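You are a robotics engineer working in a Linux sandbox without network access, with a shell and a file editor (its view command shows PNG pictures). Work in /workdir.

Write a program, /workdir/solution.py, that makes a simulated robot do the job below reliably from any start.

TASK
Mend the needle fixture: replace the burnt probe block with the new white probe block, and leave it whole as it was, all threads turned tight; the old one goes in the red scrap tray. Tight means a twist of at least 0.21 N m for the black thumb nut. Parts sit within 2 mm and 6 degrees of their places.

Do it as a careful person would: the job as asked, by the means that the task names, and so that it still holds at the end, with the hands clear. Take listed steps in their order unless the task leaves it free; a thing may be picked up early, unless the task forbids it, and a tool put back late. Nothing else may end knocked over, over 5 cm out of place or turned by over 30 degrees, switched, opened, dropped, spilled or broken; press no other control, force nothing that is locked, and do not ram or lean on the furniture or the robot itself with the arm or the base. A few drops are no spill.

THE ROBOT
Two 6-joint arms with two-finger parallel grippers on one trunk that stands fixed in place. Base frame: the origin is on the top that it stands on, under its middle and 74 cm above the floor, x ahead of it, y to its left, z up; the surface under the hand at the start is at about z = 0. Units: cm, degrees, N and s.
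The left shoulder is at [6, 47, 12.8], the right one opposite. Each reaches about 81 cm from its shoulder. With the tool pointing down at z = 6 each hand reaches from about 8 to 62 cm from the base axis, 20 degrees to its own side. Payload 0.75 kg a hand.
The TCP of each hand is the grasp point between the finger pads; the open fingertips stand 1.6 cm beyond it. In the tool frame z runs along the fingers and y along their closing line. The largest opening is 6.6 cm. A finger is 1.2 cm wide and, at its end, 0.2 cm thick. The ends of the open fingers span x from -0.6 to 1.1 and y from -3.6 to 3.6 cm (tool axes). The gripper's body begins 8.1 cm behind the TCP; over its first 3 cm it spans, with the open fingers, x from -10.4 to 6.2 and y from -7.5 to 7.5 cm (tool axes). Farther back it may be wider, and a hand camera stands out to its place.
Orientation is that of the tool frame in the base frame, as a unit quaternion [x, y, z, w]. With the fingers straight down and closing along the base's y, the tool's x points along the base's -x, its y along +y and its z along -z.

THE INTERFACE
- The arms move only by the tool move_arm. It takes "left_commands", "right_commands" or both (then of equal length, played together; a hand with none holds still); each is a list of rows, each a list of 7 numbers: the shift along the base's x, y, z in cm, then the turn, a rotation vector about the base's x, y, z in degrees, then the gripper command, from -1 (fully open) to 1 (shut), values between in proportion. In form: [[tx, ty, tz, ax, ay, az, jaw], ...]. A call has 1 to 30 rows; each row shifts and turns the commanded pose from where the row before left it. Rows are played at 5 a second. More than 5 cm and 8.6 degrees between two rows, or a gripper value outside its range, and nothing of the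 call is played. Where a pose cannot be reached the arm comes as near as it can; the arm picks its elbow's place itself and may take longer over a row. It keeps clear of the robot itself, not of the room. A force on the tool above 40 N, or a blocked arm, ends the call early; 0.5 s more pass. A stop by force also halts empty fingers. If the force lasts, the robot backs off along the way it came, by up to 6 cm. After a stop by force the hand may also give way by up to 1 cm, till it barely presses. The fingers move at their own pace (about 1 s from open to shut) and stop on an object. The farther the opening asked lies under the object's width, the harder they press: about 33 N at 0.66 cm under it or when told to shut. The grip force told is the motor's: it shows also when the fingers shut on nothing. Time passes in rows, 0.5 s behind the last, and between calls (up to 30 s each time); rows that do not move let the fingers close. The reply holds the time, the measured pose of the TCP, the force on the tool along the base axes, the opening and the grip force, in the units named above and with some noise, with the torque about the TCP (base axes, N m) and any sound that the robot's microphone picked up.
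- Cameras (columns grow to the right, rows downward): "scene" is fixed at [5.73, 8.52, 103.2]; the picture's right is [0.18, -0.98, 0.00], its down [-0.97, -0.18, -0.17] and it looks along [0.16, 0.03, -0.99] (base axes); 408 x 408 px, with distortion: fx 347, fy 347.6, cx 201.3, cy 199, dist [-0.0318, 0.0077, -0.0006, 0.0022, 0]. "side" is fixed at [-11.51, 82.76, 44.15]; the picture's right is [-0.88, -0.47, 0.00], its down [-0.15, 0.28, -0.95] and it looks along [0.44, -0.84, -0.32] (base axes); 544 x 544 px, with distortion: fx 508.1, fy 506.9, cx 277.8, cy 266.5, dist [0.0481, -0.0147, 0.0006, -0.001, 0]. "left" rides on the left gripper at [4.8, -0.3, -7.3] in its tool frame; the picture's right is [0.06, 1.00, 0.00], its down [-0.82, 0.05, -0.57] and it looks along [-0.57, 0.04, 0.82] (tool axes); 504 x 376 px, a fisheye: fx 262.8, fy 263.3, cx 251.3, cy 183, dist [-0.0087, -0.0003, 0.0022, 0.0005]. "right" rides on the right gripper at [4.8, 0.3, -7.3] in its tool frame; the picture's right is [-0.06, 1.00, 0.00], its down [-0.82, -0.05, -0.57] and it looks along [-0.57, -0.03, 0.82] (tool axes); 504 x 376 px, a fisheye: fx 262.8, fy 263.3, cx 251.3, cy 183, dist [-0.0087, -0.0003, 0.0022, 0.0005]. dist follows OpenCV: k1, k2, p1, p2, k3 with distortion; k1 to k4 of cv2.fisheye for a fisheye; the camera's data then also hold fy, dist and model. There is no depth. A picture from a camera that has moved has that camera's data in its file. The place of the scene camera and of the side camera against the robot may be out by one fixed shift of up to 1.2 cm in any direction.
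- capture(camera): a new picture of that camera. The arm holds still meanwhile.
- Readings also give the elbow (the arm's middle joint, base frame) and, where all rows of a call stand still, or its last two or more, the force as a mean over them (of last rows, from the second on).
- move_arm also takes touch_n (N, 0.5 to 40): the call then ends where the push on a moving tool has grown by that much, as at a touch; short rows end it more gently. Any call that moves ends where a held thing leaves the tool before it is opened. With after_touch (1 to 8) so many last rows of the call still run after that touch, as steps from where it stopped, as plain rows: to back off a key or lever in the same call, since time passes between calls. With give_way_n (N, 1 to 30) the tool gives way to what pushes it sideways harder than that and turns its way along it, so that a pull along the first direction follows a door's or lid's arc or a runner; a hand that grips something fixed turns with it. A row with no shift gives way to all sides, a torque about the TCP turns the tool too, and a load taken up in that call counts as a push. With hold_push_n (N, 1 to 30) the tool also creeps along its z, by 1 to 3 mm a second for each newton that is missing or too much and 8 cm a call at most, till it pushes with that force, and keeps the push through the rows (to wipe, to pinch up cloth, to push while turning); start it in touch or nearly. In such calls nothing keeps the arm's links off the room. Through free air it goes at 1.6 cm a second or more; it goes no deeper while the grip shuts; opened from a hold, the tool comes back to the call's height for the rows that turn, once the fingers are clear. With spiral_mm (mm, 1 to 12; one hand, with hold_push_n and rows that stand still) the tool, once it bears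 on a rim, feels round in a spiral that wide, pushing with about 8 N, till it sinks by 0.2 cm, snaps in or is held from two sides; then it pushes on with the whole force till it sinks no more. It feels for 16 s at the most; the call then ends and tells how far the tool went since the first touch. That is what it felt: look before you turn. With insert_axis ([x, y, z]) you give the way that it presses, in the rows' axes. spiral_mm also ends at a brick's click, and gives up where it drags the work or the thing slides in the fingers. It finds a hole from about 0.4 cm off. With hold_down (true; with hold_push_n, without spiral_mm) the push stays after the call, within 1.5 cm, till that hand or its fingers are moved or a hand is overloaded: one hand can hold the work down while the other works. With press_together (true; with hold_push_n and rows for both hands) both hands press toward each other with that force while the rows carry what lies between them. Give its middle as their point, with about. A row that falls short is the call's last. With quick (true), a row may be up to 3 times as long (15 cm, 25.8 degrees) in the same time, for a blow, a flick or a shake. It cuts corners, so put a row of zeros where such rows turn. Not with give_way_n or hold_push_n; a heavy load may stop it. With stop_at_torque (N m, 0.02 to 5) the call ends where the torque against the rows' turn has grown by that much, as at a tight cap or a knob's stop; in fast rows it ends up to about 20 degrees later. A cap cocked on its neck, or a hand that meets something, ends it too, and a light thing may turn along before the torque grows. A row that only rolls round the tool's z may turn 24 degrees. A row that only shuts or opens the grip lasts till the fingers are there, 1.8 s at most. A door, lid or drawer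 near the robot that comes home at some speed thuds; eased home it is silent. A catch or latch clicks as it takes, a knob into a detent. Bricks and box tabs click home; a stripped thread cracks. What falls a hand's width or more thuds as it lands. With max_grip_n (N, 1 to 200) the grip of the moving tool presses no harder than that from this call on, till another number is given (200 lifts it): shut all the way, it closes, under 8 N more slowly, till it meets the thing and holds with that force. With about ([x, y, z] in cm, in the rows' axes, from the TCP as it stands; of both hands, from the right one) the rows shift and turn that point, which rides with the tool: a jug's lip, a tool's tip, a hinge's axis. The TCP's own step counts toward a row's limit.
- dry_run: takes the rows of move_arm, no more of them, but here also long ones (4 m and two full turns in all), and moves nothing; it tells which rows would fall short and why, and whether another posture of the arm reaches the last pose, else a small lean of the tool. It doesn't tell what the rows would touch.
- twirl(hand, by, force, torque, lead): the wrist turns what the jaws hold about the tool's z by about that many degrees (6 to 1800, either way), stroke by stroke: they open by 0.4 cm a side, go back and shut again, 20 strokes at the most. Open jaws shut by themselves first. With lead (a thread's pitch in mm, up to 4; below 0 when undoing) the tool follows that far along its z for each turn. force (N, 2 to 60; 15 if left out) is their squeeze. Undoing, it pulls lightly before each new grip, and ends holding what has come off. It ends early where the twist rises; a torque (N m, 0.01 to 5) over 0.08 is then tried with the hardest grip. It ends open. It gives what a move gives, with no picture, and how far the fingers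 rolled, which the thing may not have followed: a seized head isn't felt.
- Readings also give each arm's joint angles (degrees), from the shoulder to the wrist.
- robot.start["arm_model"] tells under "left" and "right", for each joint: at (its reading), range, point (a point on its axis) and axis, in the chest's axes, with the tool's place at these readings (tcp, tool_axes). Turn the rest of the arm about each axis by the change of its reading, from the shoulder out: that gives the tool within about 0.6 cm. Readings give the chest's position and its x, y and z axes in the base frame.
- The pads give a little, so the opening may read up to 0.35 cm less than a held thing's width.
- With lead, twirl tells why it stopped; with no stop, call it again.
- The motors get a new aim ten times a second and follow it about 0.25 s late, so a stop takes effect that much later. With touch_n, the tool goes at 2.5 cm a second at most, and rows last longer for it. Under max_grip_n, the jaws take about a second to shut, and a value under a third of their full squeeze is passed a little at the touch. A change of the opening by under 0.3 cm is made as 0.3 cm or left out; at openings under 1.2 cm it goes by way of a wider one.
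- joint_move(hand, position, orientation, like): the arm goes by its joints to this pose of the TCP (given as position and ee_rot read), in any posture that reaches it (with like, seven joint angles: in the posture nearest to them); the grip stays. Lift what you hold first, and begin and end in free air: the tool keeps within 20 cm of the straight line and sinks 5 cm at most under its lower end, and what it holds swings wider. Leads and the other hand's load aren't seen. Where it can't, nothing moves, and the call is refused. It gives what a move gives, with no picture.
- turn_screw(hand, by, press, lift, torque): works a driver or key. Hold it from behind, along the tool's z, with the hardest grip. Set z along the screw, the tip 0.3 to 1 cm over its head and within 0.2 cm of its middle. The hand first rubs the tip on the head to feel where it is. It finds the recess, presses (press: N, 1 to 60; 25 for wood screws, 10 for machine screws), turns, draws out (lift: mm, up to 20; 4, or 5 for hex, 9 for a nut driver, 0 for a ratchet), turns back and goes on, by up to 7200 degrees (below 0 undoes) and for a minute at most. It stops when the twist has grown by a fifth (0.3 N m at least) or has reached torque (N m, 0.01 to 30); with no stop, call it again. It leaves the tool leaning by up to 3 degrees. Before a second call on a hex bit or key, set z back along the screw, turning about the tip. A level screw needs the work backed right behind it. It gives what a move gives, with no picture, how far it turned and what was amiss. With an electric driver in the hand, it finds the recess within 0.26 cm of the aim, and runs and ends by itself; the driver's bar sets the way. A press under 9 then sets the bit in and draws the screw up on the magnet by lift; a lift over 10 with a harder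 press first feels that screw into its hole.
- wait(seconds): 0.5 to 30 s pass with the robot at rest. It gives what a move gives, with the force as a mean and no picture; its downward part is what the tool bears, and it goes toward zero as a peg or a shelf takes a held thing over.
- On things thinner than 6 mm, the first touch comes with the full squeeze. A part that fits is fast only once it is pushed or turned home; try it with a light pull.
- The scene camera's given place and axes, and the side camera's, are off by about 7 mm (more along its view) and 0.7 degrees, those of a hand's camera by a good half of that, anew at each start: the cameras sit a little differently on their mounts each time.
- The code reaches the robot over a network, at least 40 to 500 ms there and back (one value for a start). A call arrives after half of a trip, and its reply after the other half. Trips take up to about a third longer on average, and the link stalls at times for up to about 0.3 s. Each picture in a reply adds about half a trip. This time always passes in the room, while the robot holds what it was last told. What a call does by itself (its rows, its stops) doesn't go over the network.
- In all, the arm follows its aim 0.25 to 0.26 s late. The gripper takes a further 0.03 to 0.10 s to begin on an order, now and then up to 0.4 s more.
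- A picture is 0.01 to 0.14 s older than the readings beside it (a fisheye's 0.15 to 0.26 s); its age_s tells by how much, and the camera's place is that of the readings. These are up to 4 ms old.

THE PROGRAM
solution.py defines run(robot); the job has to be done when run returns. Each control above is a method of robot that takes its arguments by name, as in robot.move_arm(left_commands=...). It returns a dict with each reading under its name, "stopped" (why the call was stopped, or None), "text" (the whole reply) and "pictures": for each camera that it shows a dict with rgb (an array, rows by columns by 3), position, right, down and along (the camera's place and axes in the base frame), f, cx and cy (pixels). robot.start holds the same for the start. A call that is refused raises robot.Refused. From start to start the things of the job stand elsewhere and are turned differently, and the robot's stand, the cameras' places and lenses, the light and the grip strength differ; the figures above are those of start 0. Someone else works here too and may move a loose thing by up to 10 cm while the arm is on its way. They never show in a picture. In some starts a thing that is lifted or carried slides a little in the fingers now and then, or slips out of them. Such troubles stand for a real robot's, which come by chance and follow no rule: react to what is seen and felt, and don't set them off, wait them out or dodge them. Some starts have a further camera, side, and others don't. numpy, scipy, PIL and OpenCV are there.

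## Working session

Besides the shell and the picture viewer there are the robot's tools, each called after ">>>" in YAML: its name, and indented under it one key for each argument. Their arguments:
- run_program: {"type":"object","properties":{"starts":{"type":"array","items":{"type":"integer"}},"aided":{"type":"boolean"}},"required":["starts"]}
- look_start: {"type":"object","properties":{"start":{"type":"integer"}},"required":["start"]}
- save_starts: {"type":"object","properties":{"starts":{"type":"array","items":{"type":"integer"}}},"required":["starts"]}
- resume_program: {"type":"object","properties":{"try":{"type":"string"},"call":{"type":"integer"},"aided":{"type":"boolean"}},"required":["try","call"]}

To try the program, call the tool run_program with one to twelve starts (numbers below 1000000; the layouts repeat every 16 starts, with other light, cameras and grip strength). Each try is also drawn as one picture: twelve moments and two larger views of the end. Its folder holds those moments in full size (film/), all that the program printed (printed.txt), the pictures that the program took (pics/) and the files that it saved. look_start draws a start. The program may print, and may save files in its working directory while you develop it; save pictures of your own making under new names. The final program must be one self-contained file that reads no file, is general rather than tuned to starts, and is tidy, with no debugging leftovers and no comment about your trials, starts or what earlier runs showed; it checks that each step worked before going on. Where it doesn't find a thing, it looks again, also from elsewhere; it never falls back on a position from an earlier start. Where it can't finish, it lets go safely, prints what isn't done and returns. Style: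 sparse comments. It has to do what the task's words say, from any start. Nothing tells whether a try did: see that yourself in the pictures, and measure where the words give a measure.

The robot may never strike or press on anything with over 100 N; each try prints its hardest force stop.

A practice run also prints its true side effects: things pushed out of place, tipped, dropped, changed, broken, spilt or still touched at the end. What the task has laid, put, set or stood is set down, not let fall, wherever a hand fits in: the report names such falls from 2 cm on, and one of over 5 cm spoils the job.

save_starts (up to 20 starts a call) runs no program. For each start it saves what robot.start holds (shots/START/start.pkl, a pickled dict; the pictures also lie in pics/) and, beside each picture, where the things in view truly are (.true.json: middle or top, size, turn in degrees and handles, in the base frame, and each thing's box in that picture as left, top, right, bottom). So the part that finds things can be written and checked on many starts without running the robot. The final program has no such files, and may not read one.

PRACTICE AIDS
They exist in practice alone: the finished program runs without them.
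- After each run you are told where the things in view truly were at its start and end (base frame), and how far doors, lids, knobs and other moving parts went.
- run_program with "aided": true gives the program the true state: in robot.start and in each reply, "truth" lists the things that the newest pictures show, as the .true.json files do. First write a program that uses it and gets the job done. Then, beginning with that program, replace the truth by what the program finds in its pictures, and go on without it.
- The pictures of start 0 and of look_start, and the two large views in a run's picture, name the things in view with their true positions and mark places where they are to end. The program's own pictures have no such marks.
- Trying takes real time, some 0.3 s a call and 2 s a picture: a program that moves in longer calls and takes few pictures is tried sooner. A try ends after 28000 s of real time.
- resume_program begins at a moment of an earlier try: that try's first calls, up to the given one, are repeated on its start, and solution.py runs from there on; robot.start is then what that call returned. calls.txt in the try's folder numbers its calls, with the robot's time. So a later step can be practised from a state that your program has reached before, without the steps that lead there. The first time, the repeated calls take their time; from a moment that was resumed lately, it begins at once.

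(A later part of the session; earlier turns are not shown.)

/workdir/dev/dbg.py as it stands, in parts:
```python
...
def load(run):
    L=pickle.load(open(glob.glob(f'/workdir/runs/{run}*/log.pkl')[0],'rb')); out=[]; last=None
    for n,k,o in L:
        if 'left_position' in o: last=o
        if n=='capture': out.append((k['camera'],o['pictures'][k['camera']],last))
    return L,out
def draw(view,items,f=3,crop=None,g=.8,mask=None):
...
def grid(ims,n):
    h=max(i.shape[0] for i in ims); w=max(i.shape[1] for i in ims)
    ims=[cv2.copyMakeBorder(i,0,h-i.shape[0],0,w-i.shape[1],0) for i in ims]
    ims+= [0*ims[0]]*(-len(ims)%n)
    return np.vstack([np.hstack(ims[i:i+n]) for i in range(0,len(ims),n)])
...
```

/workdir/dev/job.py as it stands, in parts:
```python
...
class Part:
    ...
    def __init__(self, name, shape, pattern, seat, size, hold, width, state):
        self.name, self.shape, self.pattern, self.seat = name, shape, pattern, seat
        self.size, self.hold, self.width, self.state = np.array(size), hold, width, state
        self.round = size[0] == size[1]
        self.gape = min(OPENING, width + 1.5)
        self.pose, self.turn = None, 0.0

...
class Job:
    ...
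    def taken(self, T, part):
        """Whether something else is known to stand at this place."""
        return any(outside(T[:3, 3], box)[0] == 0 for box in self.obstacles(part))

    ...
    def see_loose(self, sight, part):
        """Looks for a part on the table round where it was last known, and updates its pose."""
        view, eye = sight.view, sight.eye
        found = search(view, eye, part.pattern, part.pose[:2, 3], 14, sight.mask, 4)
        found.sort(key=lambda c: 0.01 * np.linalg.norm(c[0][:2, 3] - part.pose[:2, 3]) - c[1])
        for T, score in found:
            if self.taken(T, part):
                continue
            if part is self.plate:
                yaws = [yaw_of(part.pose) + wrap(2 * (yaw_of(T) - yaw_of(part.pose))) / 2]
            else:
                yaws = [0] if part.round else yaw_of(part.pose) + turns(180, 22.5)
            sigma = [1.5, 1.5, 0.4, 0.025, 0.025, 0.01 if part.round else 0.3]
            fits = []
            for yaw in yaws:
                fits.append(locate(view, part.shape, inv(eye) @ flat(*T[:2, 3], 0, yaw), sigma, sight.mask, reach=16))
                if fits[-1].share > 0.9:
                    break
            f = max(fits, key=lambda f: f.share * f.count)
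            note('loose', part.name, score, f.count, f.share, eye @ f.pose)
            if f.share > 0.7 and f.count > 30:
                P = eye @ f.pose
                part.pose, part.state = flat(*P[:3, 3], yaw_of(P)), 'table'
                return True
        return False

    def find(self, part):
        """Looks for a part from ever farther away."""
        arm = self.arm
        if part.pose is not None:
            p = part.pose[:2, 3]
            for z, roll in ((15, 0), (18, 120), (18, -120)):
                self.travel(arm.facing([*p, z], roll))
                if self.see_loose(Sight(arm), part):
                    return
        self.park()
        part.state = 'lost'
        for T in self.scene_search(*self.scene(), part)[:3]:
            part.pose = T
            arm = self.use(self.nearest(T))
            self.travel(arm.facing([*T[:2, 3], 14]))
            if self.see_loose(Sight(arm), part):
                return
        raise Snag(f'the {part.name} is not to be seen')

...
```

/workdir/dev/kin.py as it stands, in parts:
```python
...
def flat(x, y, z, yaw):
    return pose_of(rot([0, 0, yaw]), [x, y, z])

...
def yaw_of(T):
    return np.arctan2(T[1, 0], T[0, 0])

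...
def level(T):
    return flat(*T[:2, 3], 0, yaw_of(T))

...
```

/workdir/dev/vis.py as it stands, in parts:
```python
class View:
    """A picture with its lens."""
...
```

```bash
cd /workdir/dev; sed -n '331,$p' job.py; cat ex.py main.py dbg.py off.py
```

```text
        """The hand's pose and turn for taking a part off the table, or None where this arm can't."""
        if not arm.reaches(part.pose[:3, 3] + 7 * Z):
            return None
        p = part.pose[:3, 3]
        toward = -arm.shoulder @ (p[:2] - arm.shoulder) / arm.distance(p) ** 2
        if np.linalg.norm(arm.shoulder + np.clip(toward, 0, 1) * (p[:2] - arm.shoulder)) < 8:
            return None
        options = []
        for turn in heading(arm.pose) - yaw_of(part.pose) + turns(360, 30) if part.round else part.turn + turns(360, 180):
            T = part.pose @ downward([0, 0, part.hold], turn)
            space = room(apply(T, hand_points(part.gape)), self.obstacles(part))
            cost = abs(arm.roll(T) - arm.roll(arm.pose)) + 4 * max(2 - space, 0)
            if abs(arm.roll(T)) < 2.85:
                options.append((cost + 20 * (part is self.plate and turn != part.turn), turn, T))
        return min(options, key=lambda o: o[0])[1:]

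    def close_on(self, part, force=25):
        arm = self.arm
        arm.grip(0, max_grip_n=force)
        if abs(arm.width - part.width) > 0.45:
            raise Snag(f'the fingers missed the {part.name}')
        self.hold(part)

    def hold(self, part):
        self.arm.held, self.arm.in_hand, part.state = part, inv(downward([0, 0, part.hold], part.turn)), 'held'

    def pick(self, part):
        arm = self.arm
        arm.grip(min(OPENING, part.gape + 0.6))
        stages = [(12.5 - part.hold, 2.5), (part.size[2] + 2.3 - part.hold, 0.35), (0, 0.25)]
        stage, near = 0, False
        for _ in range(9):
            grasp = self.grasp(arm, part)
            if grasp is None:
                raise Snag(f'the {part.name} is out of reach')
            part.turn, goal = grasp
            rise, allowed = stages[stage]
            if not near:
                self.travel(raised(goal, rise))
            if stage:
                arm.settle(raised(goal, rise), 0.15, 0.15 if stage == 2 else 0.4, 1.5, 3)
            if not self.see_loose(Sight(arm), part):
                part.state = 'lost'
                raise Snag(f'the {part.name} is not where it was')
            e = gap(part.pose @ downward([0, 0, part.hold], part.turn), arm.pose)
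            miss = np.hypot(*e[:2]) + (0 if part.round else 2 * abs(e[5]))
            near = miss < (1.5 if stage < 2 else 0.8)
            if miss < allowed and stage == 2:
                self.close_on(part, 30)
                arm.move(raised(arm.pose, 2), 0.7)
                self.see_held(Sight(arm))
                return
            stage = stage + 1 if miss < allowed else stage if near else min(stage, 1)
        raise Snag(f'the hand did not come to rest at the {part.name}')

    def take(self, part, arm):
        """Gets a part into this hand, by way of the other one where it lies too far off."""
        if part.state == 'lost':
            self.use(self.arm or arm)
            self.find(part)
        if part.state == 'table' and self.grasp(arm, part) is None:
            self.use(next(other for other in self.arms if other is not arm))
            self.pick(part)
        if part.state == 'held' and arm.held is not part:
            self.put(self.free_spot(part, self.arms))
        if part.state == 'table':
            self.use(arm)
            self.pick(part)

    def touch_down(self, floor):
        """Lowers the load till it bears on something; tells how far above the floor it stopped."""
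        arm = self.arm
        for touch in (3, 5, 7):
            arm.lower((arm.pose @ arm.in_hand)[2, 3] - floor + 2, touch)
            above = (arm.pose @ arm.in_hand)[2, 3] - floor
            note('touch', touch, above, arm.force)
            if above < 0.4:
                break
        return above

    def let_go(self, state):
        arm, part = self.arm, self.arm.held
        part.pose, part.state = level(arm.pose @ arm.in_hand), state
        arm.held = None
        arm.grip(part.gape)
        arm.move(raised(arm.pose, part.size[2] + 3.2 - part.hold), 1.0)

    def put(self, spot):
        arm, part = self.arm, self.arm.held
        self.travel(raised(spot, 4.8 if self.cramped(spot) else 2.5) @ inv(arm.in_hand))
        self.see_held(Sight(arm))
        arm.settle(raised(spot, 1.2) @ inv(arm.in_hand), 0.4, 0.5, 1.5, 2)
        if self.touch_down(0) > 1:
            self.table.block(spot[:2, 3], 5)
            raise Snag(f'something is in the way of the {part.name}')
        self.let_go('table')
        if not self.see_loose(Sight(arm), part):
            part.state = 'lost'

    def cramped(self, spot):
        return False

    # The steps of the job

    def over_seat(self, part, rise, roll=None):
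        """Brings the hand over a part's seat and looks at the fixture."""
        arm = self.arm
        if roll is None:
            part.turn = min(turns(360, 180), key=lambda turn: abs(arm.roll(self.fixture @ downward([0, 0, 0], turn))))
        for z in (13.5, part.seat[2, 3] + part.hold + rise):
            p = apply(self.fixture, [part.seat[0, 3], 0, z])
            self.travel(downward(p, yaw_of(self.fixture) + part.turn) if roll is None else arm.facing(p, roll))
            if z == 13.5 and not self.see_fixture(Sight(arm)):
                self.study_fixture()
                raise Snag('the fixture was not in sight')
        return self.look_at_fixture()

    def centre_on(self, nut, rise):
        arm = self.arm
        goal = downward(apply(self.fixture @ nut.seat, [0, 0, nut.hold + rise]), heading(arm.pose))
        arm.settle(goal, 0.1, 0.2, 0.9, 4)
        note('centre', dg(gap(arm.pose, goal)))

    def nut_rise(self, nut, about=None):
        rises = (0, 0.4, 0.8) if about is None else (about, about - 0.25, about + 0.25)
        return self.see_seated(self.look_at_fixture(), nut, rises)

    def turn_nut(self, nut, to, **options):
        self.undisturbed.clear()
        stopped = self.arm.stroke(to, 0, max_grip_n=25, **options)
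        note('turned', stopped, self.arm.force, self.arm.twist, self.arm.width, np.degrees(self.arm.joints[5]))
        if abs(self.arm.width - nut.width) > 0.45:
            raise Snag('the fingers missed the nut')
        return stopped

    def unscrew(self, nut):
        if nut.state == 'seated':
            arm = self.use(self.nearest(self.fixture @ nut.seat))
            arm.grip(nut.gape)
            self.over_seat(nut, 2.6, -ROLL)
            rise, free = self.nut_rise(nut), 0
            for _ in range(16):
                if rise is None:
                    raise Snag('the nut is not to be seen on its stud')
                self.centre_on(nut, rise)
                if abs(arm.sense * np.degrees(arm.aim[5]) + ROLL) > 20:
                    arm.stroke(-ROLL)
                self.turn_nut(nut, ROLL)
                free += rise > TRAVEL - 0.17
                if free >= 2:
                    break
                arm.stroke(-ROLL, nut.gape)
                rise = self.nut_rise(nut, rise + 0.1)
            else:
                raise Snag('the nut does not come undone')
            nut.turn = heading(arm.pose) - yaw_of(self.fixture)
            self.lift_out(nut, 1.8)
        self.set_aside(nut)

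    def lift_out(self, part, by):
        arm = self.arm
        self.hold(part)
        self.undisturbed.clear()
        start = arm.pose
        for rise in np.arange(0.9, by + 0.1, 0.9):
            arm.move(raised(start, rise), 0.45)
            note('lift', arm.pose[2, 3] - start[2, 3], arm.force)
            if arm.force[2] < -13:
                arm.move(start, 0.45, False)
                arm.held, part.state = None, 'seated'
                raise Snag(f'the {part.name} is still fast')
        self.see_held(Sight(arm))

    def set_aside(self, part):
        if part.state == 'held':
            self.put(self.free_spot(part, [self.arm]))

    def take_out(self, part, by):
        arm = self.use(self.nearest(self.fixture))
        arm.grip(part.gape)
        self.over_seat(part, 2.2)
        for rise in (1.2, 0):
            arm.settle(self.fixture @ part.seat @ downward([0, 0, part.hold + rise], part.turn), 0.1, 0.2, 1, 4)
            if rise:
                self.look_at_fixture()
        self.close_on(part, 30)
        self.lift_out(part, by)

    def remove_plate(self):
        if self.plate.state == 'seated':
            self.take_out(self.plate, 5.4)
        self.set_aside(self.plate)

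    def tray_spot(self, arm):
        """The best pose in the tray for the burnt block from this arm, or None."""
        options = []
        for x in np.linspace(-2.7, 2.7, 5):
            for y in (-1.3, 0, 1.3):
                for turn in turns(360, 90):
                    T = self.tray @ downward([x, y, self.old.hold + 0.4], turn)
                    space = room(apply(T, hand_points(self.old.gape)), self.obstacles('tray'))
                    if arm.reaches(T[:3, 3] + 5 * Z) and abs(arm.roll(T)) < 2.6 and space > 1 and T[0, 3] + arm.side * T[1, 3] > 0:
                        options.append((np.hypot(x, 2 * y) + 0.5 * abs(arm.roll(T) - arm.roll(arm.pose)) + 2 * max(4 - space, 0), T))
        return min(options, key=lambda o: o[0])[1] if options else None

    def scrap_old(self):
        part = self.old
        if part.state == 'seated':
            self.take_out(part, 2.7)
        first = self.arm or self.nearest(self.tray)
        arm = first if self.tray_spot(first) is not None else self.nearest(self.tray)
        self.take(part, arm)
        for z in (10.5, 7.8, 7.8, 7.8):
            goal = self.tray_spot(arm)
            if goal is None:
                raise Snag('the tray is out of reach')
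            self.travel(raised(goal, z - goal[2, 3]))
            if not self.see_tray():
                self.refind_tray()
            inside = np.abs(apply(inv(self.tray), arm.pose[:3, 3])[:2]) < [3.4, 1.9]
            if z < 10 and inside.all():
                break
        else:
            raise Snag('the hand did not come to rest over the tray')
        arm.move(raised(arm.pose, -2), 1)
        if self.touch_down(0.4) > 1.2:
            raise Snag('the burnt block did not reach the floor of the tray')
        self.let_go('scrapped')

    def refind_tray(self):
        arm = self.arm
        self.park()
        found = search(*self.scene(), TRAY_PATTERN, np.array([22, 0]), 40)
        if found:
            self.tray = found[0][0]
        self.use(arm)
        raise Snag('the tray was not where it was expected')

    def seat_goal(self, part, rise):
        """The hand's pose that holds the load this far above its seat."""
        arm = self.arm
        target = self.fixture @ part.seat @ flat(0, 0, rise, 0)
        if part.round:
            return min((target @ flat(0, 0, 0, a) @ inv(arm.in_hand) for a in [yaw_of(inv(target) @ arm.pose @ arm.in_hand)]), key=id)
        goals = [target @ flat(0, 0, 0, a) @ inv(arm.in_hand) for a in turns(360, 180)]
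        if part is self.plate and abs(arm.roll(goals[0])) < 2.8:
            return goals[0]
        return min(goals, key=lambda T: abs(arm.roll(T)))

    def misfit(self, part):
        """How far the load's lower end lies beside its seat, and how far above."""
        P = inv(self.fixture @ part.seat) @ self.arm.pose @ self.arm.in_hand
        ends = np.array([[k * (0 if part.round else 0.88 * part.size[0]), 0, 0] for k in (-1, 1)])
        there = apply(P, ends * np.sign(P[0, 0]))
        return np.linalg.norm((there - ends)[:, :2], axis=1).max(), P[2, 3]

    def line_up(self, part, rise, off):
        arm = self.arm
        for _ in range(6):
            goal = self.seat_goal(part, rise)
            arm.settle(goal, 0.6 * off, 0.2, 0.45 if part is self.plate else 0.9, 3)
            if part is self.plate:
                self.see_held(Sight(arm))
            else:
                self.look_at_fixture()
            beside, above = self.misfit(part)
            note('line up', beside, above, dg(gap(arm.pose, self.seat_goal(part, rise))))
            if beside < off and abs(above - rise) < 0.3:
                return

    def insert(self, part, entry, rest, off):
        """Lowers the load onto its seat, which it meets at the height `entry` and where it stops at `rest`."""
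        arm = self.arm
        for _ in range(5):
            self.line_up(part, entry + 0.45, off)
            self.undisturbed.clear()
            for touch in (4, 7):
                arm.lower(self.misfit(part)[1] - rest + 1.5, touch, 0.2)
                beside, above = self.misfit(part)
                note('insert', touch, beside, above, arm.force)
                truth(arm)
                if above < rest + 0.25:
                    return
            arm.move(self.seat_goal(part, entry + 0.8), 0.7)
        raise Snag(f'the {part.name} does not go onto its seat')

    def fit_new(self):
        part = self.new
        arm = self.nearest(self.fixture)
        self.take(part, arm)
        self.travel(self.seat_goal(part, 5))
        self.look_at_fixture()
        self.line_up(part, 3.2, 0.3)
        self.insert(part, BASE_TOP - POCKET_FLOOR, 0, 0.07)
        self.let_go('seated')
        self.see_seated(self.look_at_fixture(), part, (0, 0.6, 1.2))

    def fit_plate(self):
        part = self.plate
        arm = self.nearest(self.fixture)
        self.take(part, arm)
        for aside in (-7, -3.5):
            self.travel(self.fixture @ flat(0, aside, 0, 0) @ inv(self.fixture) @ self.seat_goal(part, 5.2))
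            self.look_at_fixture()
        self.insert(part, STUD_TOP - BASE_TOP, 0, 0.08)
        self.let_go('seated')
        self.look_at_fixture()

    def screw_on(self, nut):
        arm = self.nearest(self.fixture @ nut.seat)
        if nut.state != 'seated':
            self.take(nut, arm)
            self.travel(arm.facing(apply(self.fixture @ nut.seat, [0, 0, nut.hold + 4]), ROLL))
            self.look_at_fixture()
            self.insert(nut, STUD_TOP - NUT_SEAT, TRAVEL, 0.08)
            arm.shift([0, 0, -0.1])
            self.turn_nut(nut, -ROLL)
            arm.held, nut.state = None, 'seated'
            truth(arm)
        rise = None
        for _ in range(12):
            arm.stroke(ROLL, nut.gape)
            rise = self.nut_rise(nut, rise)
            if rise is None:
                raise Snag('the nut is not to be seen on its stud')
            self.centre_on(nut, rise - 0.1)
            if rise < 0.2:
                MARK(self, 'near')
                for to in np.arange(ROLL - 20, -ROLL - 1, -20):
                    self.turn_nut(nut, to, step=7)
                    if abs(arm.twist) > 0.3:
                        break
                truth(arm)
                if abs(arm.twist) > 0.3:
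                    break
            elif self.turn_nut(nut, -ROLL, stop_at_torque=0.2):
                note('EARLY STOP')
            truth(arm)
        arm.grip(nut.gape)
        arm.move(raised(arm.pose, 3), 1)
        self.nut_rise(nut)

    def steps(self):
        return ([('find the parts', self.survey)] + [('undo a nut', self.unscrew, nut) for nut in self.nuts]
                + [('lift the plate off', self.remove_plate), ('scrap the burnt block', self.scrap_old),
                   ('fit the white block', self.fit_new), ('put the plate back', self.fit_plate)]
                + [('tighten a nut', self.screw_on, nut) for nut in self.nuts])
np.set_printoptions(precision=2, suppress=True, linewidth=200)
LINK = [None]
def dg(g):
    return np.r_[g[:3], np.degrees(g[3:])]
def note(*a):
    def f(x):
        if isinstance(x, np.ndarray) and x.shape == (4, 4): return str(np.r_[x[:3, 3], np.degrees(yaw_of(x)), lean(x)])
        return f'{x:.2f}' if isinstance(x, (float, np.floating)) else str(x)
    r = LINK[0]
    print(f'[{r.before + len(r.log) - 1} {r.last["time_s"]:.0f}]', *map(f, a))
def truth(a, names=('black thumb nut', 'green guide plate', 'burnt probe block', 'white probe block', 'yellow probe block')):
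    if 'truth' not in a.link.start: return
    o = a.link.capture(camera=a.hand)
    print('      truth', [(t['name'][:5], t['centre'], t['yaw'], t['tilt']) for t in o.get('truth', []) if t['name'] in names and 'centre' in t])
def MARK(job, name):
    pass
RESUME = None
AIDED = True
def run(robot):
    r = LINK[0] = Log(robot)
    try:
        first = 0
        if RESUME:
            job, first, r.before = r.restore('/workdir/runs/' + RESUME + '.pkl')
            global Arm
            keep, Arm = Arm, lambda *a: None
            fresh = Job(r); Arm = keep
            for a, b in zip(job.parts, fresh.parts):
                for k, v in vars(b).items():
                    if k not in ('pose', 'turn', 'state') or not hasattr(a, k): setattr(a, k, v)
            job.shapes = fresh.shapes
            for k, v in vars(fresh).items():
                if not hasattr(job, k): setattr(job, k, v)
            r.start = dict(r.start, truth=[]) if AIDED else r.start
        else:
            job = Job(r)
        for i, (name, step, *args) in list(enumerate(job.steps()))[first:]:
            note('=====', name)
            step(*args)
            r.mark(str(i + 1), (job, i + 1, r.before + len(r.log) - 1))
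        job.park()
    finally:
        r.save()
import cv2,sys,glob,json,os
np=__import__('numpy')
for _f in ('base','kin','vis'): exec(open(f'/workdir/dev/{_f}.py').read())
np.set_printoptions(precision=2,suppress=True,linewidth=200)
def reading(o, h):
    return pose_of(Rot.from_quat(o[h + '_ee_rot']).as_matrix(), o[h + '_position'])
def load(run):
    L=pickle.load(open(glob.glob(f'/workdir/runs/{run}*/log.pkl')[0],'rb')); out=[]; last=None
    for n,k,o in L:
        if 'left_position' in o: last=o
        if n=='capture': out.append((k['camera'],o['pictures'][k['camera']],last))
    return L,out
def draw(view,items,f=3,crop=None,g=.8,mask=None):
    im=((view.rgb[...,::-1]/255)**g*255).astype(np.uint8)
    im=cv2.resize(im,None,fx=f,fy=f,interpolation=cv2.INTER_CUBIC)
    if mask is not None:
        cs,_=cv2.findContours(cv2.resize(mask,None,fx=f,fy=f),cv2.RETR_LIST,cv2.CHAIN_APPROX_NONE); cv2.drawContours(im,cs,-1,(255,255,0),1)
    for shape,T,*rest in items:
        E,uv,n=seen_edges(view,shape,T,*rest)
        if not len(E): continue
        off,st=find_steps(view,E,uv,n,2)
        for p,o,s in zip(uv,off,st):
            q=((p+.5)*f-.5)
            cv2.circle(im,(int(q[0]*16),int(q[1]*16)),20,(255,0,255) if abs(o)<1 and s>3 else (0,0,255),-1,cv2.LINE_AA,4)
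    if crop: im=im[int(crop[1]*f):int(crop[3]*f),int(crop[0]*f):int(crop[2]*f)]
    return im
def grid(ims,n):
    h=max(i.shape[0] for i in ims); w=max(i.shape[1] for i in ims)
    ims=[cv2.copyMakeBorder(i,0,h-i.shape[0],0,w-i.shape[1],0) for i in ims]
    ims+= [0*ims[0]]*(-len(ims)%n)
    return np.vstack([np.hstack(ims[i:i+n]) for i in range(0,len(ims),n)])
def deg(g):
    g=np.array(g,float); g[...,3:]*=57.296; return g
class Fixed(Shape):
    def __init__(s,sh):
        t=sh.table(); s.t=np.c_[t[:,:17],np.arange(len(t))]; s.boxes=sh.boxes
    def table(s): return s.t
def refine_dims(make,D,free,obs,sig,iters=4,reach=(5,3,2,2,2,2)):
    """obs: dicts with v,m,f (Fit), optional others"""
    D={k:v+(1e-3*np.sin(i*7.7+1) if k in free else 0) for i,(k,v) in enumerate(D.items())}
    for it in range(iters):
        base=Fixed(make(D)); dP=[(make({**D,k:D[k]+1e-6}).table()[:,:3]-base.t[:,:3])/1e-6 for k in free]
        H=np.eye(len(free))*1e-1; b=np.zeros(len(free)); res=[]
        for o in obs:
            oth=o.get('others',())
            o['f']=fit(o['v'],base,o['f'].pose,sig,o['m'],oth,reaches=(3,2)); T=o['f'].pose
            E,uv,n=seen_edges(o['v'],base,T,o['m'],oth)
            if len(E)<8: continue
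            off,st=find_steps(o['v'],E,uv,n,reach[it]); i=E[:,17].astype(int)
            w=E[:,16]*np.clip((st-2)/6,0,1)/(1+(off/(reach[it]*.35))**2)**2
            J=edge_slopes(o['v'],T,E[:,:3],n,np.zeros(3)); JD=np.stack([(J[:,:3]*d[i]).sum(1) for d in dP],1)
            A=J.T@(w[:,None]*J)+np.diag(1/np.square(sig)); B=JD.T@(w[:,None]*J); Ai=np.linalg.inv(A)
            H+=JD.T@(w[:,None]*JD)-B@Ai@B.T; b+=JD.T@(w*off)-B@Ai@(J.T@(w*off)); res+=list(off[st>3])
        d=np.linalg.solve(H,b)
        for k,x in zip(free,d): D[k]+=x
        print(it,round(np.median(np.abs(res)),3),{k:round(float(D[k]),3) for k in free})
    return D
exec(open('/workdir/dev/dbg.py').read())
for f in ('parts','find','arm'): exec(open(f'/workdir/dev/{f}.py').read())
class Lk: pass
def restore(path):
    u = pickle.Unpickler(open(path, 'rb')); u.persistent_load = lambda i: Lk() if i == 'link' else globals()[i]
    return u.load()
L,R,F=restore('/workdir/runs/013_start2/mark_end.pkl')
arms={'left':L,'right':R}
c13=load('013_start2')[1]; c14=load('014_start2')[1]
def ob(c):
    a=arms[c[0]]; a.link.last=c[2]; v=View(c[1]); return v,a.pose@a.mount,finger_mask(v,inv(a.mount),a.width),a
```

```bash
cd /workdir; ls; cat mk.sh; cat runs/015_start0/printed.txt | cut -c1-220 | tail -70
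```

```text
dev
mk.sh
pics
runs
shots
solution.py
start0
tmp
#!/bin/bash
cd /workdir; (echo "import cv2"; cat dev/base.py dev/kin.py dev/vis.py dev/parts.py dev/find.py dev/arm.py dev/job.py dev/ex.py dev/main.py) > solution.py
[ -n "$1" ] && sed -i "s|^RESUME = None|RESUME = '$1'|" solution.py
python3 -c "import solution" ; date
[12 30] see 414 0.93 [ 0.03 -0.04 -0.01  0.09  0.26 -0.41] [ 27.67  20.41   0.03 -88.71   0.15] [0.02 0.02 0.02]
[12 30] survey [ 27.67  20.41   0.03 -88.71   0.15] [ 22.17 -22.59   0.    42.     0.  ] [20.75  0.25  0.    0.    0.  ] [-1.08 -0.84  0.  ]
MARK 1 call 12
[12 30] ===== undo a nut
[15 37] see 377 0.94 [-0.16  0.08  0.    0.24 -0.17  0.03] [ 27.66  20.34   0.02 -89.52   0.2 ] [0.01 0.01 0.02]
[17 39] see 311 0.91 [-0.09  0.02  0.02  0.1  -0.18 -0.05] [ 27.65  20.41  -0.01 -89.63   0.16] [0.01 0.01 0.02]
[18 39] see 308 0.91 [-0.07  0.01 -0.    0.05 -0.19 -0.04] [ 27.64  20.43   0.01 -89.71   0.16] [0.01 0.01 0.02]
[18 39] seated 63 0.93 [-0.    0.01  0.03]
[21 43] centre [-0.01  0.07 -0.14  0.02  0.14  0.14]
[22 48] turned False [-1.   1.2 10.6] 0.01 2.84 159.11
[24 51] see 239 0.98 [-0.02 -0.03 -0.    0.25 -0.14  0.  ] [ 27.45  20.41   0.03 -90.93   0.24] [0.01 0.02 0.02]
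[24 51] seated 51 0.75 [0.   0.   0.12]
[28 56] centre [ 0.12 -0.05 -0.11  0.01 -0.    0.33]
[29 61] turned False [-0.7  0.   1.5] 0.02 2.84 159.34
[31 65] see 251 0.99 [ 0.   -0.01 -0.    0.09  0.   -0.  ] [ 27.61  20.46   0.01 -89.87   0.08] [0.01 0.02 0.02]
[31 65] seated 51 0.75 [-0.    0.01  0.23]
[33 68] centre [-0.1  -0.02 -0.14  0.3   0.31 -0.01]
[34 72] turned False [-4.7  2.1 16. ] -0.05 2.90 158.94
[36 76] see 233 1.00 [ 0.   -0.01 -0.01  0.11  0.   -0.  ] [ 27.39  20.42   0.02 -91.24   0.09] [0.01 0.02 0.02]
[36 76] seated 55 0.85 [-0.01 -0.    0.35]
[40 81] centre [ 0.08 -0.08 -0.04 -0.09 -0.08 -0.01]
[41 85] turned False [-2.8  2.4  6.1] 0.02 2.81 159.45
[43 89] see 279 0.97 [-0.   -0.01  0.    0.11 -0.03  0.  ] [ 27.41  20.46   0.01 -91.44   0.1 ] [0.01 0.02 0.02]
[43 89] seated 59 0.87 [-0.    0.01  0.46]
[46 93] centre [-0.05 -0.03 -0.18  0.33  0.44  0.34]
[47 97] turned False [-0.8  2.1 10.3] 0.00 2.90 158.95
[49 101] see 269 0.98 [-0.01 -0.02 -0.02  0.12 -0.05  0.  ] [ 27.36  20.43   0.03 -91.65   0.12] [0.01 0.02 0.02]
[49 101] seated 60 0.88 [0.01 0.02 0.6 ]
[53 106] centre [ 0.15  0.05 -0.25  0.07  0.23  0.11]
[54 110] turned False [-3.8  1.5  6.8] -0.01 2.81 159.33
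[56 114] see 255 0.87 [-0.   -0.01 -0.01  0.09 -0.03  0.  ] [ 27.62  20.44   0.02 -89.92   0.09] [0.01 0.02 0.02]
[56 114] seated 64 0.94 [-0.    0.    0.69]
[58 117] centre [ 0.01 -0.06 -0.19  0.08  0.24  0.1 ]
[59 121] turned False [0.  2.1 9. ] -0.01 2.87 159.72
[60 123] lift 0.93 [-0.2  0.  -3. ]
[61 124] lift 1.88 [ 0.6 -1.6 -1.2]
[62 124] held 52 0.98 [ 0.01  0.01 -0.27 -0.66  1.02  0.  ]
[62 124] spot thumb nut 2.19 [ 12.    23.     0.   -60.18   0.  ]
[65 135] held 51 0.96 [ 0.01  0.01 -0.28 -0.94  1.42  0.  ]
[67 138] touch 3 -0.03 [ 0.5  0.9 -0.3]
[70 141] loose thumb nut 0.90 65 0.96 [12.07 22.95  0.06  0.    0.52]
MARK 2 call 70
[70 141] ===== undo a nut
[73 145] see 267 0.93 [-0.04  0.02 -0.02 -0.09 -0.17 -0.  ] [ 27.8   20.37   0.02 -89.81   0.18] [0.02 0.01 0.03]
[75 147] see 210 0.86 [-0.01 -0.04  0.01  0.06 -0.11 -0.06] [ 27.81  20.39  -0.01 -89.76   0.12] [0.02 0.02 0.03]
[76 147] see 210 0.86 [-0.01 -0.02 -0.05  0.08 -0.16 -0.04] [ 27.82  20.37   0.03 -89.75   0.16] [0.02 0.02 0.03]
[76 147] seated 61 0.90 [-0.01  0.01  0.04]
[78 150] centre [ 0.04 -0.02 -0.09  0.18 -0.06  0.09]
[79 154] turned False [-0.6 -1.8  9.7] 0.03 2.84 158.79
[81 158] see 154 0.83 [-0.03 -0.02  0.02  0.18 -0.26  0.  ] [ 28.18  20.4   -0.04 -92.19   0.3 ] [0.03 0.02 0.03]
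[81 158] seated 50 0.74 [-0.01  0.01  0.1 ]
[84 162] centre [-0.02 -0.    0.08 -0.16  0.02  0.36]
[85 166] turned False [ 0.7 -0.7 10.4] -0.02 2.90 158.63
[87 170] see 137 0.75 [ 0.11 -0.02 -0.05  0.19  0.91 -0.  ] [ 28.01  20.32   0.02 -90.95   0.87] [0.03 0.02 0.02]
[87 170] seated 47 0.69 [-0.06  0.07  0.15]
[89 173] centre [-0.02  0.05 -0.09 -0.03  0.04  0.31]
[90 177] turned False [-0.4  1.7 -1.6] -0.03 2.81 159.14
[92 181] see 165 0.81 [ 0.27 -0.04 -0.17  0.25  1.93 -0.  ] [ 27.97  20.25   0.11 -92.62   1.83] [0.03 0.02 0.03]
[92 181] seated 30 0.44 [-0.09  0.06  0.02]
Traceback (most recent call last):
  File "solution.py", line 1477, in run
    step(*args)
    ~~~~^^^^^^^
  File "solution.py", line 1235, in unscrew
    raise Snag('the nut is not to be seen on its stud')
<run_path>.Snag: the nut is not to be seen on its stud
```

```bash
cd /workdir; cat runs/015_start2/printed.txt | cut -c1-220 | tail -130
```

```text
[29 62] see 253 0.91 [ 0.01 -0.02 -0.05  0.15  0.08 -0.  ] [ 31.52   3.73   0.06 -92.73   0.15] [0.01 0.02 0.02]
[29 62] seated 54 0.79 [0.01 0.01 0.26]
[30 64] centre [-0.05 -0.04 -0.09  0.15  0.12 -0.38]
[31 68] turned False [-0.5 -1.6 -2.4] -0.04 2.85 158.87
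[33 71] see 259 0.89 [ 0.   -0.02 -0.02  0.13  0.02 -0.  ] [ 31.59   3.72   0.03 -92.05   0.12] [0.02 0.02 0.02]
[33 71] seated 57 0.84 [0.01 0.02 0.37]
[37 76] centre [ 0.04  0.01 -0.24  0.21  0.26  0.13]
[38 81] turned False [-2.5  5.  -0.8] -0.03 2.88 158.68
[40 85] see 257 0.91 [ 0.01 -0.01 -0.04  0.06  0.05 -0.  ] [ 31.55   3.74   0.04 -92.56   0.07] [0.01 0.02 0.02]
[40 85] seated 66 0.97 [0.   0.01 0.47]
[42 87] centre [-0.06  0.    0.02 -0.09  0.07 -0.15]
[43 92] turned False [-4.   4.1 12.5] -0.09 2.82 158.46
[45 95] see 225 0.88 [-0.01 -0.02 -0.    0.15 -0.05  0.  ] [ 31.44   3.7    0.02 -93.01   0.14] [0.01 0.02 0.02]
[45 95] seated 64 0.94 [-0.    0.    0.59]
[48 99] centre [ 0.03 -0.09  0.17 -0.17 -0.24 -0.14]
[49 103] turned False [ 4.7 -6.9 -3.1] -0.02 2.88 158.51
[51 107] see 248 0.91 [-0.01  0.01 -0.   -0.04 -0.04 -0.  ] [ 31.59   3.73  -0.   -92.29   0.05] [0.01 0.02 0.02]
[51 107] seated 68 1.00 [-0.    0.    0.69]
[52 109] centre [-0.05  0.07  0.17 -0.26 -0.11  0.  ]
[53 113] turned False [-2.4  3.   1.1] 0.01 2.88 158.46
[54 114] lift 0.69 [ 0.  0. -3.]
[55 116] lift 1.76 [ 0.3 -1.1 -2.1]
[56 116] held 54 0.98 [-0.02 -0.01  0.14 -0.42  1.28 -0.  ]
[56 116] spot thumb nut 1.58 [  28.     25.      0.   -107.51    0.  ]
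[58 119] held 55 1.00 [-0.01 -0.    0.14 -0.55  1.97  0.  ]
[60 122] touch 3 0.11 [-0.8  0.   3.5]
[63 125] loose thumb nut 0.98 66 0.97 [28.08 25.08  0.12  0.    0.84]
MARK 2 call 63
[63 125] ===== undo a nut
[67 134] see 207 1.00 [-0.04  0.05  0.02 -0.22 -0.17 -0.  ] [ 31.22   3.97   0.01 -90.62   0.19] [0.02 0.02 0.05]
[69 136] see 188 1.00 [ 0.04  0.06  0.13 -0.22 -0.17 -0.18] [ 31.16   3.91  -0.08 -90.38   0.21] [0.03 0.02 0.04]
[70 136] see 184 0.99 [-0.02 -0.04 -0.17 -0.39  0.09 -0.18] [ 31.2    3.97   0.19 -90.26   0.32] [0.03 0.02 0.04]
[70 136] seated 65 0.96 [-0.01 -0.01 -0.01]
[71 138] centre [ 0.01  0.04  0.02 -0.36  0.07 -0.01]
[72 142] turned False [-1.5 -1.9  2. ] -0.01 2.82 -159.51
[74 146] see 141 0.94 [-0.04  0.05  0.05 -0.42 -0.32 -0.  ] [ 31.31   3.86   0.01 -91.09   0.45] [0.03 0.02 0.04]
[74 146] seated 50 0.74 [-0.03 -0.03  0.12]
[77 150] centre [ 0.05 -0.05  0.   -0.    0.08  0.  ]
[78 154] turned False [-0.3  0.2 -0.1] -0.04 2.91 -159.42
[80 158] see 150 0.94 [-0.05  0.04  0.   -0.31 -0.38 -0.  ] [ 31.29   3.84   0.04 -91.25   0.42] [0.03 0.02 0.04]
[80 158] seated 63 0.93 [-0.04 -0.03  0.22]
[82 160] centre [-0.03 -0.05  0.17 -0.12  0.11  0.09]
[83 165] turned False [-4.1 -5.9  5.6] 0.00 2.82 -158.89
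[85 169] see 148 0.95 [-0.04  0.03 -0.   -0.25 -0.31 -0.  ] [ 31.28   3.81   0.03 -90.89   0.35] [0.03 0.02 0.04]
[85 169] seated 60 0.88 [-0.05 -0.03  0.34]
[87 172] centre [-0.01 -0.02 -0.07 -0.15  0.07  0.09]
[88 176] turned False [ 0.4  0.1 -0.2] -0.04 2.88 -159.09
[90 180] see 154 0.95 [-0.04  0.05  0.02 -0.32 -0.3  -0.  ] [ 31.24   3.82   0.02 -90.71   0.39] [0.03 0.02 0.04]
[90 180] seated 62 0.91 [-0.03 -0.04  0.45]
[91 181] centre [ 0.04  0.01  0.11  0.12 -0.16 -0.25]
[92 185] turned False [ 2.   2.5 -0.3] -0.06 2.82 -159.19
[94 189] see 154 0.95 [-0.04  0.02 -0.01 -0.16 -0.29 -0.  ] [ 31.34   3.78   0.03 -91.6    0.29] [0.03 0.02 0.04]
[94 189] seated 65 0.96 [-0.03 -0.04  0.55]
[94 189] centre [ 0.04  0.06  0.17  0.43 -0.21  0.  ]
[95 194] turned False [-0.3 -1.7 -3.2] -0.09 2.85 -159.51
[97 198] see 157 0.95 [-0.03  0.02  0.01 -0.1  -0.18 -0.  ] [ 31.27   3.79   0.   -90.77   0.19] [0.03 0.02 0.04]
[97 198] seated 61 0.90 [-0.05 -0.04  0.67]
[100 202] centre [ 0.07 -0.03  0.08  0.27 -0.05  0.  ]
[101 206] turned False [-2.8 -2.5  5.6] 0.01 2.91 -159.48
[103 210] see 151 0.95 [-0.04  0.01  0.02 -0.07 -0.28 -0.  ] [ 31.35   3.74  -0.01 -91.56   0.27] [0.03 0.02 0.04]
[103 210] seated 59 0.87 [-0.03 -0.04  0.77]
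[107 216] centre [-0.04 -0.12 -0.18 -0.22 -0.03 -0.16]
[108 220] turned False [-1.7  0.  -2. ] 0.00 2.82 -159.49
[109 221] lift 0.99 [-1.  -0.7 -2.7]
[110 223] lift 1.58 [ 1.4  1.3 -2.8]
[111 223] held 46 0.88 [ 0.17 -0.17 -0.15 -0.62 -0.4  -0.  ]
[111 223] spot thumb nut 2.74 [  9.  -21.    0.  -91.7   0. ]
[113 227] held 52 1.00 [ 0.16 -0.17 -0.19 -1.34 -1.01 -0.  ]
[115 230] touch 3 0.09 [0.7 0.5 2.6]
[118 233] loose thumb nut 0.97 64 0.94 [  9.14 -20.95   0.04  -0.     0.82]
MARK 3 call 118
[118 233] ===== lift the plate off
[122 245] see 408 0.99 [-0.05  0.05  0.   -0.21 -0.24 -0.  ] [ 31.95   3.74  -0.   -90.67   0.29] [0.02 0.01 0.02]
[124 247] see 371 0.98 [ 0.03 -0.02  0.01 -0.17 -0.11 -0.09] [ 31.95   3.73  -0.01 -90.57   0.19] [0.01 0.01 0.01]
[126 248] see 366 0.98 [ 0.03 -0.03 -0.   -0.15 -0.09  0.01] [ 31.95   3.74   0.   -90.62   0.17] [0.01 0.01 0.01]
[129 253] lift 0.41 [ 1.4 -3.3 -5.8]
[130 254] lift 1.17 [ 2.6 -2.4 -5.2]
[131 256] lift 2.44 [ 1.2 -0.9 -5.1]
[132 257] lift 3.60 [ 3.3 -1.7 -4. ]
[133 258] lift 4.38 [ 0.  -0.6 -4.4]
[134 260] lift 5.50 [ 0.8  0.6 -5.3]
[135 260] held 195 0.92 [ 0.    0.   -0.03 -0.2   0.25 -0.11]
[135 260] spot guide plate 1.92 [ 17.    16.     0.   -90.43   0.  ]
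[137 264] held 198 0.93 [ 0.01  0.   -0.02 -0.25  0.3  -0.12]
[139 267] touch 3 -0.06 [ 0.4  0.6 -0.9]
[142 270] loose guide plate 0.74 210 0.91 [ 16.83  15.93  -0.09 -90.08   0.19]
MARK 4 call 142
[142 270] ===== scrap the burnt block
[145 275] see 230 0.97 [ 0.06  0.04  0.   -0.19  0.27  0.  ] [ 31.97   3.77  -0.   -90.62   0.31] [0.02 0.01 0.02]
[147 277] see 195 0.97 [-0.03 -0.03 -0.01 -0.15  0.2   0.02] [ 31.97   3.77   0.01 -90.63   0.23] [0.01 0.01 0.01]
[150 280] see 191 0.98 [ 0.   -0.03 -0.01 -0.09  0.31 -0.1 ] [ 31.96   3.78   0.01 -90.53   0.3 ] [0.02 0.01 0.01]
[153 284] lift 0.26 [ 2.1 -3.2 -4.7]
[154 286] lift 1.68 [-0.4  0.7 -2.8]
[155 287] lift 2.60 [ 0.2  0.3 -2. ]
[156 287] held 78 1.00 [-0.15 -0.01  0.02 -0.05 -1.68  0.1 ]
[158 291] held 78 1.00 [-0.14  0.    0.01 -0.09 -1.49  0.11]
[158 291] tray [14.28 -6.48  0.   66.    0.  ] 0.65
[160 293] held 78 1.00 [-0.14  0.    0.01 -0.14 -1.62  0.1 ]
[160 293] tray [14.28 -6.48  0.   66.    0.  ] 0.57
[162 297] touch 3 -0.15 [-0.1  0.6  1.6]
MARK 5 call 164
[164 300] ===== fit the white block
[168 309] loose white block 0.56 110 1.00 [ 24.02 -23.52  -0.08 140.23   0.55]
[170 311] loose white block 0.64 117 1.00 [ 24.03 -23.55  -0.02 140.21   0.62]
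[172 314] loose white block 0.50 110 0.95 [ 23.96 -23.45  -0.   140.37   1.41]
[174 315] loose white block 0.41 115 1.00 [ 23.96 -23.43  -0.02 140.07   1.46]
[177 318] held 78 1.00 [ 0.13 -0.   -0.03  0.01  1.27 -0.09]
[177 318] spot white block 18.12 [   9.      9.      0.   -144.47    0.  ]
[179 324] held 77 1.00 [ 0.11  0.01 -0.04  0.    1.13 -0.07]
[181 327] touch 3 0.07 [0.7 5.7 8.6]
[184 330] loose white block 0.36 116 1.00 [   9.15    9.22    0.01 -144.72    0.24]
[188 341] loose white block 0.39 116 1.00 [   9.7     8.98   -0.13 -144.89    0.82]
[192 346] loose white block 0.26 116 1.00 [   9.79    9.01   -0.13 -144.78    0.34]
Traceback (most recent call last):
  File "solution.py", line 1477, in run
    step(*args)
    ~~~~^^^^^^^
  File "solution.py", line 1381, in fit_new
    self.take(part, arm)
    ~~~~~~~~~^^^^^^^^^^^
  File "solution.py", line 1159, in take
    self.pick(part)
    ~~~~~~~~~^^^^^^
  File "solution.py", line 1135, in pick
    raise Snag(f'the {part.name} is not where it was')
<run_path>.Snag: the white block is not where it was
```

```bash
cd /workdir/dev; python3 - <<'E'
import re
s=open('job.py').read()
s=s.replace("""        for T, score in found:
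            if self.taken(T, part):
                continue
            if part is self.plate:
                yaws""","""        for T, score in [(part.pose, 0)] * part.measured + found:
            if self.taken(T, part):
                continue
            if T is part.pose:
                yaws = [yaw_of(T)]
            elif part is self.plate:
                yaws""")
s=s.replace("part.pose, part.state = flat(*P[:3, 3], yaw_of(P)), 'table'","part.pose, part.state, part.measured = flat(*P[:3, 3], yaw_of(P)), 'table', True")
s=s.replace("self.pose, self.turn = None, 0.0","self.pose, self.turn, self.measured = None, 0.0, False")
s=s.replace("part.pose, part.state = level(arm.pose @ arm.in_hand), state","part.pose, part.state, part.measured = level(arm.pose @ arm.in_hand), state, True")
s=s.replace("            part.pose = T\n            arm = self.use","            part.pose, part.measured = T, False\n            arm = self.use")
open('job.py','w').write(s)
s=open('main.py').read()
s=s.replace("('pose', 'turn', 'state')","('pose', 'turn', 'state', 'measured')")
open('main.py','w').write(s)
E
cd ..; ./mk.sh 015_start2/mark_5
cat > tmp/v1.py <<'E'
exec(open('/workdir/dev/dbg.py').read())
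for f in ('parts','find','arm','job'): exec(open(f'/workdir/dev/{f}.py').read())
L,c=load('015_start0')
ims=[]
for cam,pic,last in c[-6:]:
    v=View(pic); ims.append(draw(v,[],f=1.3))
cv2.imwrite('/workdir/tmp/a.png',grid(ims,3))
E
python3 tmp/v1.py
```

```text
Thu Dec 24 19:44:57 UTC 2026
```

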